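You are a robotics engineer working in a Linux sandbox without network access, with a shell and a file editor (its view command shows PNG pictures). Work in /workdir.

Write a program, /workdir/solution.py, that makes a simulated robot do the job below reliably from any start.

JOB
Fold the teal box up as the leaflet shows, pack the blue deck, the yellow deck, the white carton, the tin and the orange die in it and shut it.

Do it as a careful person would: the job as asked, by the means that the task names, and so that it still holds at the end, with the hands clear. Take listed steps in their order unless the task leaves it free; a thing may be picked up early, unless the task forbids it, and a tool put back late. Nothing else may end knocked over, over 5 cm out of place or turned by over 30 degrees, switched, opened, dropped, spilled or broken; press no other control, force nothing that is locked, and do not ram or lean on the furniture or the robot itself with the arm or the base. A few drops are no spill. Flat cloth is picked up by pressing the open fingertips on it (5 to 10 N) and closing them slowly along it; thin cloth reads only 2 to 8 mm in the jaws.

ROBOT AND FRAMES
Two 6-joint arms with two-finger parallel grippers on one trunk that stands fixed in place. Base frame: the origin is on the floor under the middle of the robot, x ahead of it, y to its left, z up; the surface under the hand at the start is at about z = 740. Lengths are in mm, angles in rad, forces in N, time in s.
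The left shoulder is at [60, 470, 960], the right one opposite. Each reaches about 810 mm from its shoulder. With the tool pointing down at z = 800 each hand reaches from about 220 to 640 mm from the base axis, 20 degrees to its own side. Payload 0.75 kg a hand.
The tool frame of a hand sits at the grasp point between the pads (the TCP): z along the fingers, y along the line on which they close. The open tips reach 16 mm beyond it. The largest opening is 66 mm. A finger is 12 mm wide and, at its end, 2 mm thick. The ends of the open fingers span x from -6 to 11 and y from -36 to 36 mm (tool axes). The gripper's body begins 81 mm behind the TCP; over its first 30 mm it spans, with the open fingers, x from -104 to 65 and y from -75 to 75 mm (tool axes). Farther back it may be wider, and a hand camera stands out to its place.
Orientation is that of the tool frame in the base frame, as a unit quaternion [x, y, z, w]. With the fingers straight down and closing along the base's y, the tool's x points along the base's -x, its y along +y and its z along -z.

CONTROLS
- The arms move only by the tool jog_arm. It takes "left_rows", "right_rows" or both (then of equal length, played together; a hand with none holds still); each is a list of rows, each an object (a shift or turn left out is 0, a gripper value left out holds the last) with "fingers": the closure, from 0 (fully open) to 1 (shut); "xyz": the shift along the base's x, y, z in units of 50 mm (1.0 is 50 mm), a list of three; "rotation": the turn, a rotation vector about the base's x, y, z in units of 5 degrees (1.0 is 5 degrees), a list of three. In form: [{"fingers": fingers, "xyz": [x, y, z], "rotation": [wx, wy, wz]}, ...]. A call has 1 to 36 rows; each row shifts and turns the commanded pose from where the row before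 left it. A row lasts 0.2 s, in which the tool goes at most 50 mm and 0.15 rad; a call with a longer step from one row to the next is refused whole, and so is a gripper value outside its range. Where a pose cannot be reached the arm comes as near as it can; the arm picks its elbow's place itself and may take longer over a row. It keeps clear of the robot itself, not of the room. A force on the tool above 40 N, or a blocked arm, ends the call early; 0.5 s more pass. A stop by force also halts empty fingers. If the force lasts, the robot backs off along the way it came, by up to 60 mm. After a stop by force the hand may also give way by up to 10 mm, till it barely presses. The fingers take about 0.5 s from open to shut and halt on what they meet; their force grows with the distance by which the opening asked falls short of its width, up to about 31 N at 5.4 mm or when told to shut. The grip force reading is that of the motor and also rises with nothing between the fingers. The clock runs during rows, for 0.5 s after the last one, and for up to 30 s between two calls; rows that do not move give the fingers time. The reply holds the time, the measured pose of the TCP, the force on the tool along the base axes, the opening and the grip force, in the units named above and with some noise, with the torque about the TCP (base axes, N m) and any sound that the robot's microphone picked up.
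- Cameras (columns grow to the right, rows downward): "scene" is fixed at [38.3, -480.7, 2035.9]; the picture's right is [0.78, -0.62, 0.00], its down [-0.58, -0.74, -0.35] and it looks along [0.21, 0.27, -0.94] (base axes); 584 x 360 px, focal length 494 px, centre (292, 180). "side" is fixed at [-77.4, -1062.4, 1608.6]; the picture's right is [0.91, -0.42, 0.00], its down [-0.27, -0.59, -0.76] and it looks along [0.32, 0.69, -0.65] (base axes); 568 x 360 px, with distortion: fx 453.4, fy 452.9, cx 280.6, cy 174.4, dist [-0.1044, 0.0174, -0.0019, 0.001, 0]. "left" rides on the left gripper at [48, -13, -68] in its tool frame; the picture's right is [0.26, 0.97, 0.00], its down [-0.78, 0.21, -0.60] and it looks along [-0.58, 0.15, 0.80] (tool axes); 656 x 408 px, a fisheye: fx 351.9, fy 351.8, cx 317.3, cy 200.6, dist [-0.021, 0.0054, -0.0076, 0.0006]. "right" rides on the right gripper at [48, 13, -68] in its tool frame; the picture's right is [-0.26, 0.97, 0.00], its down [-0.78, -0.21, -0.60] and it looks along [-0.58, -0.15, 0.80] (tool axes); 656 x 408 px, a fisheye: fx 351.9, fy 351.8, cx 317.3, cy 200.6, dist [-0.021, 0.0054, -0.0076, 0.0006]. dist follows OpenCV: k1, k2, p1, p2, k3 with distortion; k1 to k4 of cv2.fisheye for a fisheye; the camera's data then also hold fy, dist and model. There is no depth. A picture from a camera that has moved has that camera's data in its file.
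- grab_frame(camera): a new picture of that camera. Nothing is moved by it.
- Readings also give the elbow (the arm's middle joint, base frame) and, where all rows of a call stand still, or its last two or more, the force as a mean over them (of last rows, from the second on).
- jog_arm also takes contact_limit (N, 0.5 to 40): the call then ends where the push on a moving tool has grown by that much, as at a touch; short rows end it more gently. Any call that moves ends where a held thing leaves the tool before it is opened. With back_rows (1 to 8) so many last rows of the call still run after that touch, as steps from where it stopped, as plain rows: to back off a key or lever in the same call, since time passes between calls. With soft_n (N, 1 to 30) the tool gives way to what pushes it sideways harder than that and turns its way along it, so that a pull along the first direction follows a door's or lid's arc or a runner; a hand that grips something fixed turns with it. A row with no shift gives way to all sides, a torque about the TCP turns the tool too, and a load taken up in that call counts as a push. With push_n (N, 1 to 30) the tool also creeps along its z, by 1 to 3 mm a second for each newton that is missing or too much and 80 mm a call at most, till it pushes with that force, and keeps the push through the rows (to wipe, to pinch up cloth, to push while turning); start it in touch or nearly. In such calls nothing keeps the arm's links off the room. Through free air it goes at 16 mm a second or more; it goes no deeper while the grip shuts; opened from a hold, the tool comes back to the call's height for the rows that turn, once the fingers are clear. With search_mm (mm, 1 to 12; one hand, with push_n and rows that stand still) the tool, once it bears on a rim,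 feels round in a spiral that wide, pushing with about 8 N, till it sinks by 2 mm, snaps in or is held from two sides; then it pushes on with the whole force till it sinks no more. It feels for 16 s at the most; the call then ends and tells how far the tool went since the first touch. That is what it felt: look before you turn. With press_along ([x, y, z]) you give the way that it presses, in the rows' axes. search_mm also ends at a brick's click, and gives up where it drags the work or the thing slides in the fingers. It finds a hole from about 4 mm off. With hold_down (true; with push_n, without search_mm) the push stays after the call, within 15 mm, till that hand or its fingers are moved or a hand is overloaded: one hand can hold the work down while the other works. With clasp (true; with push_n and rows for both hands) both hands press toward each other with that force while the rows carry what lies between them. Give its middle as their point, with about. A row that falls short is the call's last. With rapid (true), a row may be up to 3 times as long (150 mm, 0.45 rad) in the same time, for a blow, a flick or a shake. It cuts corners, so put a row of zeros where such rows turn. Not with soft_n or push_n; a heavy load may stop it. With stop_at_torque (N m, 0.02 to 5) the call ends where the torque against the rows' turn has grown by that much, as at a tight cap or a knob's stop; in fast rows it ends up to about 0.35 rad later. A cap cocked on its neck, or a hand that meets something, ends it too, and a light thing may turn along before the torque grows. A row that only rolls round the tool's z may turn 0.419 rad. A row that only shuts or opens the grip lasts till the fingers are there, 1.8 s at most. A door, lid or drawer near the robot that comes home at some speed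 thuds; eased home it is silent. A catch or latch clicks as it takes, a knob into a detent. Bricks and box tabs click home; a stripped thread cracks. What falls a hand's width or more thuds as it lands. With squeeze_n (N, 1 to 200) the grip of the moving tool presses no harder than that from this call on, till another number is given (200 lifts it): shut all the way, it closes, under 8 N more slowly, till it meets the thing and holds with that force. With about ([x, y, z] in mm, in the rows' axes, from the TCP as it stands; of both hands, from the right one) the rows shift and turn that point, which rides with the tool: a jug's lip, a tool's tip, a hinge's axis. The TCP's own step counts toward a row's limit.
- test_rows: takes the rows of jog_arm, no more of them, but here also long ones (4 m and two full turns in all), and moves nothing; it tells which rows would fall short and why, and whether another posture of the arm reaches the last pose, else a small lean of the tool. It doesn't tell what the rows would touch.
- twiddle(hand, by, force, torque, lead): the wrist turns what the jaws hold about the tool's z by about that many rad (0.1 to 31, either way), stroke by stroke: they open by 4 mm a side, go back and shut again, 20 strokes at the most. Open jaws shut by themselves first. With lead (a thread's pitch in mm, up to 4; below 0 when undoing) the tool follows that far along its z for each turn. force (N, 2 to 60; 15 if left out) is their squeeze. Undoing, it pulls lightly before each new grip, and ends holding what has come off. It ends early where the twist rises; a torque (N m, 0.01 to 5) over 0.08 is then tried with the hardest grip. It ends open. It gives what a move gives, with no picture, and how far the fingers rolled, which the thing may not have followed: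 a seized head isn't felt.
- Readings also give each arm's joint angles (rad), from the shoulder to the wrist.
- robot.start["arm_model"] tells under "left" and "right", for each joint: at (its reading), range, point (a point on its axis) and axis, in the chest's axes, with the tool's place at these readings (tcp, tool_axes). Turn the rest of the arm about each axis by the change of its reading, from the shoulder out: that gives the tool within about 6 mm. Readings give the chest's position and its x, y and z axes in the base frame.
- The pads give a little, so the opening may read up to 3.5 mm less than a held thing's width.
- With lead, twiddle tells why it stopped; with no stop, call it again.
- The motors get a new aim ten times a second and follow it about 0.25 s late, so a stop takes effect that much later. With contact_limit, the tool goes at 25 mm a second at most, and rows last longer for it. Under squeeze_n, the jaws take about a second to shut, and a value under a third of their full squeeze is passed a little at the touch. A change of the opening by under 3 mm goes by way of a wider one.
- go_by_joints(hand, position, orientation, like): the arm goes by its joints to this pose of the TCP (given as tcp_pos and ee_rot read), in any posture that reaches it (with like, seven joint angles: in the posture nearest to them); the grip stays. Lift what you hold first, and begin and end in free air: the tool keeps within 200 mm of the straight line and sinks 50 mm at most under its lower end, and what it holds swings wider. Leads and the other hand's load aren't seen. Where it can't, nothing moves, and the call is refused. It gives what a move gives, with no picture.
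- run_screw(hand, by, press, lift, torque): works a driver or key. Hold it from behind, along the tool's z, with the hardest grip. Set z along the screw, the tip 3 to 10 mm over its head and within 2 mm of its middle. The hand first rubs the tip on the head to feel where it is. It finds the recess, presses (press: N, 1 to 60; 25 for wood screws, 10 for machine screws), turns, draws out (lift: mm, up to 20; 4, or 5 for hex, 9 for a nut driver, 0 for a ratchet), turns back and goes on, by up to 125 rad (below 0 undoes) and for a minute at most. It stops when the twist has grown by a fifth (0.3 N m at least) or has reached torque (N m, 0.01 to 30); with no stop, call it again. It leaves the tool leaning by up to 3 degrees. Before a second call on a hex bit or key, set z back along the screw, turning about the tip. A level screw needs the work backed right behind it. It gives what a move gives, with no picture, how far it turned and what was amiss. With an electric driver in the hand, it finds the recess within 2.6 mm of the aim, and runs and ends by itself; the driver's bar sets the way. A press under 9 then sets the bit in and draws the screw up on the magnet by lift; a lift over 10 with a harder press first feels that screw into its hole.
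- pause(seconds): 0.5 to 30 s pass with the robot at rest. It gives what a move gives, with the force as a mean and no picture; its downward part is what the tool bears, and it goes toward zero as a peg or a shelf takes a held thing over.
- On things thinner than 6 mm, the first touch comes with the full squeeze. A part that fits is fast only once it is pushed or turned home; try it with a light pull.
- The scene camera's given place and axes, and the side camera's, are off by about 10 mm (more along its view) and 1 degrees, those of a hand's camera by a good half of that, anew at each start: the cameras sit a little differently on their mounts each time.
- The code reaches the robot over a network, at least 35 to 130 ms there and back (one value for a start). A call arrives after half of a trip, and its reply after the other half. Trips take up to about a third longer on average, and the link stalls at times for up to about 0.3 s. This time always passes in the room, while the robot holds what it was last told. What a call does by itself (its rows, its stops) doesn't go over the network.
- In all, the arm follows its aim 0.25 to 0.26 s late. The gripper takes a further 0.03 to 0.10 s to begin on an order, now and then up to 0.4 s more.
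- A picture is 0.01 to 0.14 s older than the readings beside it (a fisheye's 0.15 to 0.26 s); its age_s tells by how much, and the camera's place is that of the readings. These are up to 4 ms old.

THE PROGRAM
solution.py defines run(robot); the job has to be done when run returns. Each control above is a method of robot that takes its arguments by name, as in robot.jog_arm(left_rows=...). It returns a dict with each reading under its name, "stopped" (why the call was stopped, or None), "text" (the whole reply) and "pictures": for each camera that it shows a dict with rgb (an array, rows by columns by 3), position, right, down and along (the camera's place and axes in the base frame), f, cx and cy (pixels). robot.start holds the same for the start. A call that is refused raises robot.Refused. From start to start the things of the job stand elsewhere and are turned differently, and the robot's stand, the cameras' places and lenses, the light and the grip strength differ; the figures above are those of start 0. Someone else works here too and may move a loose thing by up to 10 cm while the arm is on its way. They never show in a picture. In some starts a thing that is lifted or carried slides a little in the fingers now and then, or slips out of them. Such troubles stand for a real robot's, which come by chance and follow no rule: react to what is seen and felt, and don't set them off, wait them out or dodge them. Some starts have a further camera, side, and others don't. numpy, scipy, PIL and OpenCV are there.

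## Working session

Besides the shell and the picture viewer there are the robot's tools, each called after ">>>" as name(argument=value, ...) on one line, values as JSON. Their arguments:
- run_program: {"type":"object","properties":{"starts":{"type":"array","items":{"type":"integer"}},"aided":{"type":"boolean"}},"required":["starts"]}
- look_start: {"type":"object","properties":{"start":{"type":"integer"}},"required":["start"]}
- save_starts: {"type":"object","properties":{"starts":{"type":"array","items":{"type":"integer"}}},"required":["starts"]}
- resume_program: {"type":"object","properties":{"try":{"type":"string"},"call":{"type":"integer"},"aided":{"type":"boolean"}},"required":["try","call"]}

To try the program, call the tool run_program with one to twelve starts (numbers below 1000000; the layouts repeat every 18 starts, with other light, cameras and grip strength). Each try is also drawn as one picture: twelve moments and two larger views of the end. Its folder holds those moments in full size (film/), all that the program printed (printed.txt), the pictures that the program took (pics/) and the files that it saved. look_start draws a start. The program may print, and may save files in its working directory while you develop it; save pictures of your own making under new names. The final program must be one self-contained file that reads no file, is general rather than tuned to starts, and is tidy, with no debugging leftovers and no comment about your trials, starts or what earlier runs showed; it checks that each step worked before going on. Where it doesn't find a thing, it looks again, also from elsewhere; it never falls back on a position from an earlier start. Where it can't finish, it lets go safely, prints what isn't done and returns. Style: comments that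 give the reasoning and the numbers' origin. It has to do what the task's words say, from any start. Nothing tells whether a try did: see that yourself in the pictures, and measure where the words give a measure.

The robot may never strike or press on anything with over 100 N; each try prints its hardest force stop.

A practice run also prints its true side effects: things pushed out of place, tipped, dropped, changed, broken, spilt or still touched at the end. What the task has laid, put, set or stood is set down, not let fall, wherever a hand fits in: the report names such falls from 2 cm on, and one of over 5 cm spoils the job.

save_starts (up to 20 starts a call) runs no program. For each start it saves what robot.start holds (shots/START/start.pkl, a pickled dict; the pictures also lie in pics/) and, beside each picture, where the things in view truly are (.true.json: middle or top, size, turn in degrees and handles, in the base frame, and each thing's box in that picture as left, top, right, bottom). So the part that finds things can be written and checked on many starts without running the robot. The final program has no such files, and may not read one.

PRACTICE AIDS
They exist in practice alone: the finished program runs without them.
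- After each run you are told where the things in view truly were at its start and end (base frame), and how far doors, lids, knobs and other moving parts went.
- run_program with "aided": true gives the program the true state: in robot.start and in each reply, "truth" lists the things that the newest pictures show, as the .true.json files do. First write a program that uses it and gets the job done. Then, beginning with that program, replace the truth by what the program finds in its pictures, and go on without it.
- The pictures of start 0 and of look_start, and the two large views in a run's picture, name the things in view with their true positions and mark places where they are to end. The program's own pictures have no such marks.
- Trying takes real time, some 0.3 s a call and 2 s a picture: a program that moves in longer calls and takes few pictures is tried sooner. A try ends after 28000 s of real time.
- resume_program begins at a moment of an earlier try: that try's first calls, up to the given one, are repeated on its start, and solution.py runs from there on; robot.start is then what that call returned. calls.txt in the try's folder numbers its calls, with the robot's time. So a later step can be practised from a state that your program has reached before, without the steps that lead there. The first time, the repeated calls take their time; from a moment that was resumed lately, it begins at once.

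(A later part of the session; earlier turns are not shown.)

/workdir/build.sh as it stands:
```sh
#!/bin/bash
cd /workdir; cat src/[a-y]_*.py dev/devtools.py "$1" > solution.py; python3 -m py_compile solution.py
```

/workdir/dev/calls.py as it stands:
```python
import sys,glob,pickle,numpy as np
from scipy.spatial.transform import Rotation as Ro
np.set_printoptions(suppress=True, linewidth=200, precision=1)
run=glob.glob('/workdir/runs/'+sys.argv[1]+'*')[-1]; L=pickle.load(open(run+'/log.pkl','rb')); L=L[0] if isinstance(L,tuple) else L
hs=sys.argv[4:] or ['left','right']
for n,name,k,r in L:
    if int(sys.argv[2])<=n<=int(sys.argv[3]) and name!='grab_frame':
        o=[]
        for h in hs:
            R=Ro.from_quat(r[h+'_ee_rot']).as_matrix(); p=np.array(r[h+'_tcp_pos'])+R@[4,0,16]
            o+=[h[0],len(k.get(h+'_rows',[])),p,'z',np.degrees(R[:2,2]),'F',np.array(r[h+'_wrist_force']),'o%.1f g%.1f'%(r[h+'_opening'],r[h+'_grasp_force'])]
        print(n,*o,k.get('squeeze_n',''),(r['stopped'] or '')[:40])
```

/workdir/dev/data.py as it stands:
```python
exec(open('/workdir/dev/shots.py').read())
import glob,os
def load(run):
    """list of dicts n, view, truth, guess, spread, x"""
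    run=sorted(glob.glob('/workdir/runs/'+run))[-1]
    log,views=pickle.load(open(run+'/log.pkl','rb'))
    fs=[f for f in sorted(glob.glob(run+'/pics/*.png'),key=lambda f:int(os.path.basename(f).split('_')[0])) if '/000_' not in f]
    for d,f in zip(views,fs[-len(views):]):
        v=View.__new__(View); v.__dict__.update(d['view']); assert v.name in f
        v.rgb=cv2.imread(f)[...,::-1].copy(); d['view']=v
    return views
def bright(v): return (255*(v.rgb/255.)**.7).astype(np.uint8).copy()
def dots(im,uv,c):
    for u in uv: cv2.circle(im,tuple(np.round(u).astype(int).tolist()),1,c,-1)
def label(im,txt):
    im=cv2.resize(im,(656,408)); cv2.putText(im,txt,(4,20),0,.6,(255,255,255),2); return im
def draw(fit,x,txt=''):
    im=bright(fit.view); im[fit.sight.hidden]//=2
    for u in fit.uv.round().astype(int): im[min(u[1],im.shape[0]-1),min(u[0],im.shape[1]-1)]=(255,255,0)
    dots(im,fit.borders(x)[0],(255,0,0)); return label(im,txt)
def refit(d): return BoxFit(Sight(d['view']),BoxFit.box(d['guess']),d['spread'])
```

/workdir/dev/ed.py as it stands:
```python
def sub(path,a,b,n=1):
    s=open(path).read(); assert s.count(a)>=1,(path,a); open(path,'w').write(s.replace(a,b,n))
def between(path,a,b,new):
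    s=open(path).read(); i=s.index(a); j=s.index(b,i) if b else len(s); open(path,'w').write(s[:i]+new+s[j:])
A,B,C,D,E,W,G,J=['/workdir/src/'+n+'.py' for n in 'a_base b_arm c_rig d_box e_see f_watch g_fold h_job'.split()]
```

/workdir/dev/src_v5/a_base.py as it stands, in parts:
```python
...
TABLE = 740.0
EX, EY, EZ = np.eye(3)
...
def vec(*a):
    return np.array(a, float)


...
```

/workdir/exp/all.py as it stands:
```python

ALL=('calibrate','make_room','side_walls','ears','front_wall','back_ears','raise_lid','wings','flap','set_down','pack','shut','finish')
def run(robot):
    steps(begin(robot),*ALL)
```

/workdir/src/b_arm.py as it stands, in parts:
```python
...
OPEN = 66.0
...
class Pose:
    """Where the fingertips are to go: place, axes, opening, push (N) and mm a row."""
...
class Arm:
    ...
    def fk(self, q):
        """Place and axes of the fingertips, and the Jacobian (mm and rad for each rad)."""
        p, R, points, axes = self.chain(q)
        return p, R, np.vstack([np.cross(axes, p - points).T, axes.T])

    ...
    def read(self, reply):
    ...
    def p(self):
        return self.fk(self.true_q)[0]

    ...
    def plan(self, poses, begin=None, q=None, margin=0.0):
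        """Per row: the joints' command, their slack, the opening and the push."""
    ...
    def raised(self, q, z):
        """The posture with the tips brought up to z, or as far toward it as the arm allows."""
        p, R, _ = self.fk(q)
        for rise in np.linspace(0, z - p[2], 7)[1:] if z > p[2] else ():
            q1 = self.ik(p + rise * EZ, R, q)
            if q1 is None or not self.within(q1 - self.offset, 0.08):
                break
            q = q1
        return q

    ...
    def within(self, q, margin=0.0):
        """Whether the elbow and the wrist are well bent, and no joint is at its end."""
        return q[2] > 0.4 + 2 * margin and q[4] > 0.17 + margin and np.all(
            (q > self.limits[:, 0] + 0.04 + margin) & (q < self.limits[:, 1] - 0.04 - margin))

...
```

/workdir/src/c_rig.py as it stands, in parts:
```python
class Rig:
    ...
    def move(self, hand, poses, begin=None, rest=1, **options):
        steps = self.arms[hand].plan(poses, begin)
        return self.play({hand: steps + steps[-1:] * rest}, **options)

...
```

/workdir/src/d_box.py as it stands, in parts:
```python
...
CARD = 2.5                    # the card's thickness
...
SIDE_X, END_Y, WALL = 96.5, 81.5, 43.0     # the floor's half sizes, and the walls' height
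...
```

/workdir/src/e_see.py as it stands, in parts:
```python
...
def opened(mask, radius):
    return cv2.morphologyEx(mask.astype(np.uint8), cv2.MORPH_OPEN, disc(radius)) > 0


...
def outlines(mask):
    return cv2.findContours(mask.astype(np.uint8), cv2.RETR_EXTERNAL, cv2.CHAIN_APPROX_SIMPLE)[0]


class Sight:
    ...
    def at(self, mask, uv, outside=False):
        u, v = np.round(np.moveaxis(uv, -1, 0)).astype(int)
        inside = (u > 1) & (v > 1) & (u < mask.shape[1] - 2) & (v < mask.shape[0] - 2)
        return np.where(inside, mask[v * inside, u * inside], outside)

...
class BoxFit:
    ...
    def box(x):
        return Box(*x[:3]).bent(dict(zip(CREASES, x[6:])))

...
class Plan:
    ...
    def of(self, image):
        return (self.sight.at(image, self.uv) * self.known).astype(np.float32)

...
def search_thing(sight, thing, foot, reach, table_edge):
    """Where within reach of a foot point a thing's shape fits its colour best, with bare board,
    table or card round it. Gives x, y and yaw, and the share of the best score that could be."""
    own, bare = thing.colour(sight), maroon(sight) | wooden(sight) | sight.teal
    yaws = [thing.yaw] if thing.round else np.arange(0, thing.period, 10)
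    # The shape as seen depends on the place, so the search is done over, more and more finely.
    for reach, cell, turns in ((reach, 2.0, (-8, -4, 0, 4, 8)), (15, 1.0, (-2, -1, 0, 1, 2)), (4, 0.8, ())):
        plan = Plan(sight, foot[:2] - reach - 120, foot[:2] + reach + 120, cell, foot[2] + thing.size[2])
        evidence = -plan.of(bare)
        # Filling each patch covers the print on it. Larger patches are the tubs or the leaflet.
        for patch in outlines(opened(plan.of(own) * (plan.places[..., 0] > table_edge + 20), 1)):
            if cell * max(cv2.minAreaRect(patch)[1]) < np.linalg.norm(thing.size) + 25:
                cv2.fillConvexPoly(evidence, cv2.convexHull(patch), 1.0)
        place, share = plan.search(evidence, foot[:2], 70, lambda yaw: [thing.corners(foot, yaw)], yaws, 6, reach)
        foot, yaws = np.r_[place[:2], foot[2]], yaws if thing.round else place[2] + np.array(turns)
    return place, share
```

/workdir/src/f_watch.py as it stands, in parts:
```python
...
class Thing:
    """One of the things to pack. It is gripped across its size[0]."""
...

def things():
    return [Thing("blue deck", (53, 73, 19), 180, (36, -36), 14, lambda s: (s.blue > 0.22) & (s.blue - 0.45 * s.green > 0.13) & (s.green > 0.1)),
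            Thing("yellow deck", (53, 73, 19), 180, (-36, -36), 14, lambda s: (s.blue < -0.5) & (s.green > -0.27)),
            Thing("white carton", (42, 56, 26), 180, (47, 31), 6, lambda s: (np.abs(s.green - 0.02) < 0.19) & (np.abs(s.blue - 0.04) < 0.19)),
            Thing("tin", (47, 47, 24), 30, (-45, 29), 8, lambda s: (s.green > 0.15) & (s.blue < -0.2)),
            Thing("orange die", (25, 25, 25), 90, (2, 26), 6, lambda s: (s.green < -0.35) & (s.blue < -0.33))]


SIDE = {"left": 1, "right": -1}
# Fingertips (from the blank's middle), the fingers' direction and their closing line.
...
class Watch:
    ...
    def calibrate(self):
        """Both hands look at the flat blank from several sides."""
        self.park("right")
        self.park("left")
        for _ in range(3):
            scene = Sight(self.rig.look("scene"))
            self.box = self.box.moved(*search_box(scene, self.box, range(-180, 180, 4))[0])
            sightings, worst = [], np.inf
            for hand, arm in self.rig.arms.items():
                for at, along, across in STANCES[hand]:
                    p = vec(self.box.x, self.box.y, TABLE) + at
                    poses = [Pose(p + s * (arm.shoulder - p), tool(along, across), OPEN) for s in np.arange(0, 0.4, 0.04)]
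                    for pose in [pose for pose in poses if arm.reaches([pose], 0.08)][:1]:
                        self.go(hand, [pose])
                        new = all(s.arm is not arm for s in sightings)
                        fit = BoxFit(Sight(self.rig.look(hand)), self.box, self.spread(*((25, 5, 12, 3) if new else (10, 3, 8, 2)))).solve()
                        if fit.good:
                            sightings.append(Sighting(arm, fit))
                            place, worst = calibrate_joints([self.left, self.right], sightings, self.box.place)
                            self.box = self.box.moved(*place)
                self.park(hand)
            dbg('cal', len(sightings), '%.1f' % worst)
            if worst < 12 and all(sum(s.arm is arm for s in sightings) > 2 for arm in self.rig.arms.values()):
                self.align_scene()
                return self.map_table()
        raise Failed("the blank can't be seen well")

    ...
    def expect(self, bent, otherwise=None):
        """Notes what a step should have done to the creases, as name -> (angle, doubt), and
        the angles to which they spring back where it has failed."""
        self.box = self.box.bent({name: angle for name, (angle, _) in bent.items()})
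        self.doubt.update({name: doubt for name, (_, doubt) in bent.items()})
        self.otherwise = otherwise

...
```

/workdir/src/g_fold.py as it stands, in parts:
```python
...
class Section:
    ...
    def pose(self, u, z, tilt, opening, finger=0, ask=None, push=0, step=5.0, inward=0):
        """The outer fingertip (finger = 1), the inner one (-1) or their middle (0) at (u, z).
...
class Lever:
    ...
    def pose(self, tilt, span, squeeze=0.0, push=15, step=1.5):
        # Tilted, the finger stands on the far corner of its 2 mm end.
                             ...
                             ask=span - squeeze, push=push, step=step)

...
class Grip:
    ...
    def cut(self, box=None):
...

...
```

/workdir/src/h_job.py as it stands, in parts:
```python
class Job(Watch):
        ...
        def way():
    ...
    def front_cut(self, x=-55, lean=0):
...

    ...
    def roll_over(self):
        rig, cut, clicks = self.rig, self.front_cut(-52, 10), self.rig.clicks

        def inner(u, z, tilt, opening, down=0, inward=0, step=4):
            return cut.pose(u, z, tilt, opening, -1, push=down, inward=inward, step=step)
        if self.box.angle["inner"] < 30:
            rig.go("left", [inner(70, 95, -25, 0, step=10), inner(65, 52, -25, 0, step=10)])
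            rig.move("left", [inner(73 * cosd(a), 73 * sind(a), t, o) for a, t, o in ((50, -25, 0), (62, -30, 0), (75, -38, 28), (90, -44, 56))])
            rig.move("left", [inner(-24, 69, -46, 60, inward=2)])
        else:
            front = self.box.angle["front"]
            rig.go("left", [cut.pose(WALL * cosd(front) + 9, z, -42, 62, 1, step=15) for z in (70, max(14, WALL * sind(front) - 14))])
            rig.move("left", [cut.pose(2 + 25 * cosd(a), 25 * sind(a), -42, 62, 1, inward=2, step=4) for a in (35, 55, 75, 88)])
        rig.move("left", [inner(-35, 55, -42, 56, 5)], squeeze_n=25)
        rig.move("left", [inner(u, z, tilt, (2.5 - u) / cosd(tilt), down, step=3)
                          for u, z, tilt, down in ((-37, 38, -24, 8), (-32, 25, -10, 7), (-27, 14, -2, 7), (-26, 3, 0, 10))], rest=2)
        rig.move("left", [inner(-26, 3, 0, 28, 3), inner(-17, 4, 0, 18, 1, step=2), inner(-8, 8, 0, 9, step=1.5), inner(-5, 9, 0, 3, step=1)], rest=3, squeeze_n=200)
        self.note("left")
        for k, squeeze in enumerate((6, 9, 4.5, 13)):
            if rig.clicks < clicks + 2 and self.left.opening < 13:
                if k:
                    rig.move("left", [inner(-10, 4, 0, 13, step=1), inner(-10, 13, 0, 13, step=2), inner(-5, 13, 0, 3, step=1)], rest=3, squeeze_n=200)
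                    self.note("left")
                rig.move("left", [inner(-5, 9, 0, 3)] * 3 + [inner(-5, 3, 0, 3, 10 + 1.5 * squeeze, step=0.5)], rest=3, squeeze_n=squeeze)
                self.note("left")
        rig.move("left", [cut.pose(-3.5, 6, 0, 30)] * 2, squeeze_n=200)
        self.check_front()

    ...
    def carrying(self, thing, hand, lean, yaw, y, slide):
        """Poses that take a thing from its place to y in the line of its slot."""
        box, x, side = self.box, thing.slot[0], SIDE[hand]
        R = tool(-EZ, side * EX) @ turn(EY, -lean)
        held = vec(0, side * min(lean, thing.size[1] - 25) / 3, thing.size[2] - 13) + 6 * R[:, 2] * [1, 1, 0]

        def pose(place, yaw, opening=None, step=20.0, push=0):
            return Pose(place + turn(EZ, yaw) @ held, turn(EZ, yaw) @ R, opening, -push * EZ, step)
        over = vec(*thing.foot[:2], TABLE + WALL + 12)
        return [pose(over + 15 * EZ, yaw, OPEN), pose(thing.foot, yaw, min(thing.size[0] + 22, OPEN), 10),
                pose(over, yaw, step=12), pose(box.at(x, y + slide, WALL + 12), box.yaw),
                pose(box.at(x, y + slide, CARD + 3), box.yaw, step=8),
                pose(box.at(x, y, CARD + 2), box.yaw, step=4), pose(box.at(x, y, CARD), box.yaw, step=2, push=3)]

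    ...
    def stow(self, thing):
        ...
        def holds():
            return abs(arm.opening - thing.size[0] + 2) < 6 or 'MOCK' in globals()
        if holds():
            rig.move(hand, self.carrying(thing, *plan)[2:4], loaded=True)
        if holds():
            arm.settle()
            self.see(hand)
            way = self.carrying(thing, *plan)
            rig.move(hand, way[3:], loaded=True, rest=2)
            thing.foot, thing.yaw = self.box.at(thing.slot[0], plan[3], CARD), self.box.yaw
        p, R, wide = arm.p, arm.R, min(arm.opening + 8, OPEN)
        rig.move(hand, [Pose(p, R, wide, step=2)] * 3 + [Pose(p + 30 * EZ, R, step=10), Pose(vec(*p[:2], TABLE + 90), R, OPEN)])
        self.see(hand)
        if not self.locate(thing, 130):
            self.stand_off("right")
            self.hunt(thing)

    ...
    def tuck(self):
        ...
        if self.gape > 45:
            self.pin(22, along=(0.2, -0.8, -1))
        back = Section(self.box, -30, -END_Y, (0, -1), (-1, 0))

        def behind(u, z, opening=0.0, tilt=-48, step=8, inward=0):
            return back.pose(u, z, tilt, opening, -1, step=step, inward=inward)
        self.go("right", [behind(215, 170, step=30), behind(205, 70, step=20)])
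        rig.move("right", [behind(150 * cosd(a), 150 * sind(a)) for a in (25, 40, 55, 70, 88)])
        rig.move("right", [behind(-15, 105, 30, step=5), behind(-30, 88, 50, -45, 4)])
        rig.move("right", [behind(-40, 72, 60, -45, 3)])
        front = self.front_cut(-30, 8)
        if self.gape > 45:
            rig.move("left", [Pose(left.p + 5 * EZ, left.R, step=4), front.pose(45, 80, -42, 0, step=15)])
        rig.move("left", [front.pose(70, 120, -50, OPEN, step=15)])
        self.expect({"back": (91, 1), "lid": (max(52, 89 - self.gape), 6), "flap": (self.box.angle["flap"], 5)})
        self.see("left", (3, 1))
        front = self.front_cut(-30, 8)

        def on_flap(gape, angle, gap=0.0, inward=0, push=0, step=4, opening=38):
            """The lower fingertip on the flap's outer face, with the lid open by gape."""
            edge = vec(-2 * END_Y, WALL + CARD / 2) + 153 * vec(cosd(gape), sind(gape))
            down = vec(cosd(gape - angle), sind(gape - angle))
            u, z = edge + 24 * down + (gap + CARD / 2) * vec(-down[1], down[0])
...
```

View /tmp/a.png

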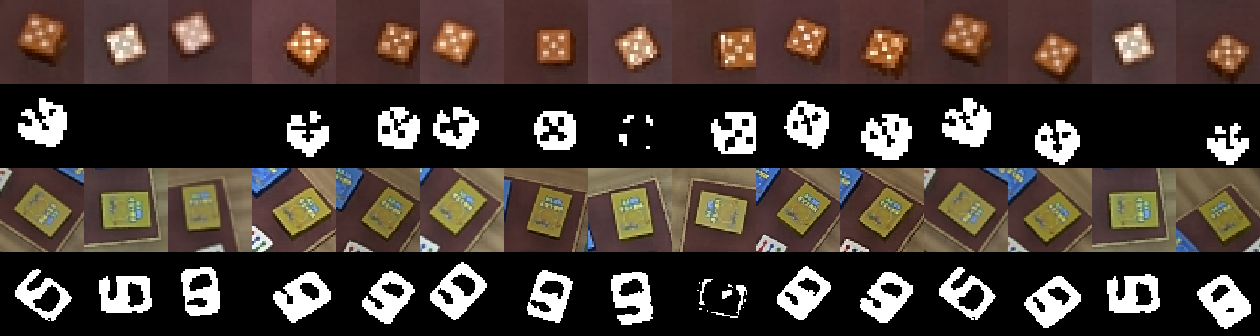

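```bash
cd /workdir; cat > /tmp/e5.py <<'EOF'
exec(open('/workdir/dev/ed.py').read())
between(W,"def things():","SIDE = {",'''def things():
    return [Thing("blue deck", (53, 73, 19), 180, (36, -36), 14, lambda g, b: [(b > 0.22) & (b - 0.45 * g > 0.13) & (g > 0.1)]),
            Thing("yellow deck", (53, 73, 19), 180, (-36, -36), 14, lambda g, b: [(b < pale) & (g > -0.27) for pale in (-0.5, -0.38)]),
            Thing("white carton", (42, 56, 26), 180, (47, 31), 6, lambda g, b: [(abs(g - 0.02) < 0.19) & (abs(b - 0.04) < 0.19)]),
            Thing("tin", (47, 47, 24), 30, (-45, 29), 8, lambda g, b: [(g > 0.15) & (b < pale) for pale in (-0.2, -0.1)]),
            Thing("orange die", (25, 25, 25), 90, (2, 26), 6, lambda g, b: [(g < -0.35) & (b < -0.33), (g < -0.08) & (b < -0.1)])]


''')
sub(E,"own, bare = thing.colour(sight), maroon","owns, bare = thing.colour(sight.green, sight.blue), maroon")
sub(E,"""        for patch in outlines(opened(plan.of(own) * (plan.places[..., 0] > table_edge + 20), 1)):
""","""        on_table = plan.places[..., 0] > table_edge + 20
        for patch in (patch for own in owns for patch in outlines(opened(plan.of(own) * on_table, 1))):
""")
# roll_over
between(J,"""        rig.move("left", [inner(-26, 3, 0, 28, 3), inner(-17, 4""","""        rig.move("left", [cut.pose(-3.5, 6, 0, 30)] * 2, squeeze_n=200)""",
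"""        for _ in range(3):
            rig.move("left", [inner(-26, 3, 0, 28, 4), inner(-17, 3, 0, 18, 2, step=2), inner(-8, 6, 0, 9, step=1.5), inner(-5, 9, 0, 3, step=1)], rest=3, squeeze_n=200)
            self.note("left")
            if self.left.opening < 13:
                break
            rig.move("left", [inner(-29, 10, 0, 31), inner(-29, 3, 0, 31, 10, step=2)], rest=2)
        for k, squeeze in enumerate((6, 6, 8, 4.5, 10)):
            if rig.clicks < clicks + 2 and self.left.opening < 13:
                if k:
                    rig.move("left", [inner(-10, 4, 0, 13, step=1), inner(-10, 13, 0, 13, step=2), inner(-5, 13, 0, 3, step=1)], rest=3, squeeze_n=200)
                rig.move("left", [inner(-5, 9, 0, 3)] * 3 + [inner(-5, 3, 0, 3, 10 + 1.5 * squeeze, step=0.5)], rest=3, squeeze_n=squeeze)
                self.note("left")
""")
# tuck
between(J,"""        rig.move("right", [behind(-15, 105, 30, step=5)""","""        front = self.front_cut(-30, 8)
        if self.gape > 45:""","""        rig.move("right", [behind(-3, 105, 60, -45, 5), behind(-6, 68, 60, -45, 5), behind(-40, 72, 60, -45, 3)])
""")
sub(J,"""self.expect({"back": (91, 1), "lid": (max(52, 89 - self.gape), 6), "flap": (self.box.angle["flap"], 5)})""",
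"""self.expect({"back": (91, 1), "lid": (max(52, 89 - self.gape), 8), "flap": (self.box.angle["flap"], 6)}, {"lid": 80})""")
# stow: the way out has to be in reach too
sub(J,"""pose(box.at(x, y, CARD), box.yaw, step=2, push=3)]""","""pose(box.at(x, y, CARD), box.yaw, step=2, push=3),
                pose(box.at(x, y, WALL + 22), box.yaw, OPEN)]""")
sub(J,"""rig.move(hand, way[3:], loaded=True, rest=2)""","""rig.move(hand, way[3:-1], loaded=True, rest=2)""")
sub(J,"""        rig.move(hand, [Pose(p, R, wide, step=2)] * 3 + [Pose(p + 30 * EZ, R, step=10), Pose(vec(*p[:2], TABLE + 90), R, OPEN)])
""","""        top = arm.fk(arm.raised(arm.true_q, TABLE + 90))[0]
        rig.move(hand, [Pose(p, R, wide, step=2)] * 3 + [Pose((p + top) / 2, R, step=10), Pose(top, R, OPEN)])
""")
sub(B,"if q1 is None or not self.within(q1 - self.offset, 0.08):\n                break","if q1 is None or not self.within(q1 - self.offset, min(0.08, 0.01)):\n                break") if False else None
EOF
python3 /tmp/e5.py; ./build.sh exp/all.py; timeout 500 python3 dev/things_test.py '067_*' '064_start1[0-9]'; python3 dev/calls.py 067_start12 286 296 2>&1 | cut -c1-200
```

```text
7_start0 354 left blue deck 0.54 e11
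7_start0 380 left yellow deck 0.58 e9
7_start0 393 left white carton 0.55 e9
start14 board [ 0. 13.] 182; _start14 431 left blue deck 0.56 e7
_start15 25 scene orange die 0.19 e79
7_start4 25 scene orange die 0.18 e83
_start15 47 scene orange die 0.18 e79
_start16 45 scene blue deck 0.83 e20
_start16 45 scene yellow deck 0.86 e21
_start16 45 scene tin 0.28 e18
_start16 45 scene orange die 0.17 e123

('blue deck', True) 14 [83. 85. 88.]
('yellow deck', True) 14 [81. 82. 86.]
('white carton', True) 14 [78. 80. 88.]
('tin', True) 14 [28. 76. 86.]
('orange die', True) 14 [17. 18. 67.]
('blue deck', False) 13 [54. 58. 74.]
('yellow deck', False) 7 [58. 61. 72.]
('white carton', False) 15 [55. 75. 87.]
('tin', False) 6 [86. 87. 89.]
('orange die', False) 6 [83. 85. 90.]
286 l 0 [346.2  -8.3 859.6] z [  2.3 -37.2] F [-1.4  3.4  0.9] o66.0 g0.0 r 6 [ 302.  -200.4  783.5] z [ 2.4 27. ] F [-1.5  0.9 -2.7] o1.7 g32.9  
287 l 7 [354.5  -4.7 787.2] z [  1.2 -37.1] F [-1.9  1.   1.9] o66.0 g0.0 r 0 [ 302.3 -200.   784. ] z [ 2.4 27.1] F [-0.5 -1.3 -2.5] o1.7 g33.2  
288 l 3 [347.6  -7.7 785.5] z [  0.4 -37. ] F [-1.2  1.7  1.8] o66.0 g0.1 r 0 [ 302.5 -199.8  784. ] z [ 2.4 27.1] F [-0.1 -0.1 -2.2] o1.7 g33.8  
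289 l 3 [353.1  -6.7 784.4] z [  1.1 -37.4] F [-1.9  1.7  2.7] o66.0 g0.2 r 0 [ 302.7 -199.6  784.2] z [ 2.5 27.1] F [ 0.   0.2 -2.7] o1.7 g32.6  
290 l 4 [348.6  -8.1 783.6] z [  0.8 -36.6] F [-0.9  2.4  1.7] o66.0 g0.1 r 0 [ 303.  -199.4  784.4] z [ 2.6 27.2] F [-1.  -0.2 -2.7] o1.7 g32.9  
291 l 8 [352.9 -33.8 772.3] z [  0.8 -37. ] F [-2.5  4.2  0.8] o66.0 g0.1 r 0 [ 303.8 -199.8  784.9] z [ 2.6 27.2] F [-1.  -1.5 -1.6] o1.7 g32.6  
292 l 0 [348.6 -37.5 772.6] z [  0.4 -37.1] F [-2.4  5.5  0.8] o66.0 g0.1 r 12 [ 291.4 -210.7  749.9] z [10.1 25.5] F [-8.  -9.3 28. ] o1.7 g32.9  
293 l 19 [349.9 -81.  832.2] z [  0.  -37.4] F [-3.7  6.2  1.9] o66.0 g0.1 r 0 [ 291.4 -210.   749.8] z [10.4 25.4] F [-4.9 -5.5 22.7] o1.7 g32.6  
295 l 0 [350.5 -81.  832.6] z [  0.1 -37.4] F [-2.1  7.   1.3] o66.0 g0.1 r 2 [ 292.6 -208.7  750. ] z [10.4 25.6] F [-5.4 -8.1 12.8] o1.7 g32.6  
```

```bash
cd /workdir; ls; wc -l src/*.py dev/*.py exp/all.py; ls runs | tail -30
```

```text
__pycache__
build.sh
dev
exp
pics
runs
shots
solution.py
src
start0
   127 src/a_base.py
   220 src/b_arm.py
   136 src/c_rig.py
    96 src/d_box.py
   365 src/e_see.py
   203 src/f_watch.py
   214 src/g_fold.py
   586 src/h_job.py
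    35 dev/an1.py
    35 dev/an2.py
     9 dev/an3.py
     8 dev/ang.py
    12 dev/calls.py
    37 dev/cam.py
    21 dev/data.py
    97 dev/devtools.py
   140 dev/devtools_v5.py
     5 dev/ed.py
   163 dev/f_fold_v1.py
   239 dev/f_fold_v2.py
   337 dev/f_fold_v3.py
   505 dev/f_fold_v4.py
    43 dev/fing.py
    49 dev/fit0.py
    46 dev/fit1.py
    29 dev/it.py
    28 dev/kin.py
    51 dev/mock.py
    18 dev/pic.py
     7 dev/reach.py
    13 dev/shots.py
    20 dev/show.py
    10 dev/t1.py
    16 dev/tab.py
    22 dev/things_test.py
    12 dev/tips.py
    20 dev/vt.py
     4 exp/all.py
  3978 total
064_start8
065_start0
065_start2
065_start7
065_start9
066_start0
066_start1
066_start11
066_start14
066_start15
066_start2
066_start4
066_start5
066_start6
066_start9
067_start0
067_start1
067_start11
067_start12
067_start14
067_start15
067_start2
067_start3
067_start4
067_start5
067_start6
067_start9
068_start1
068_start15
068_start6
```

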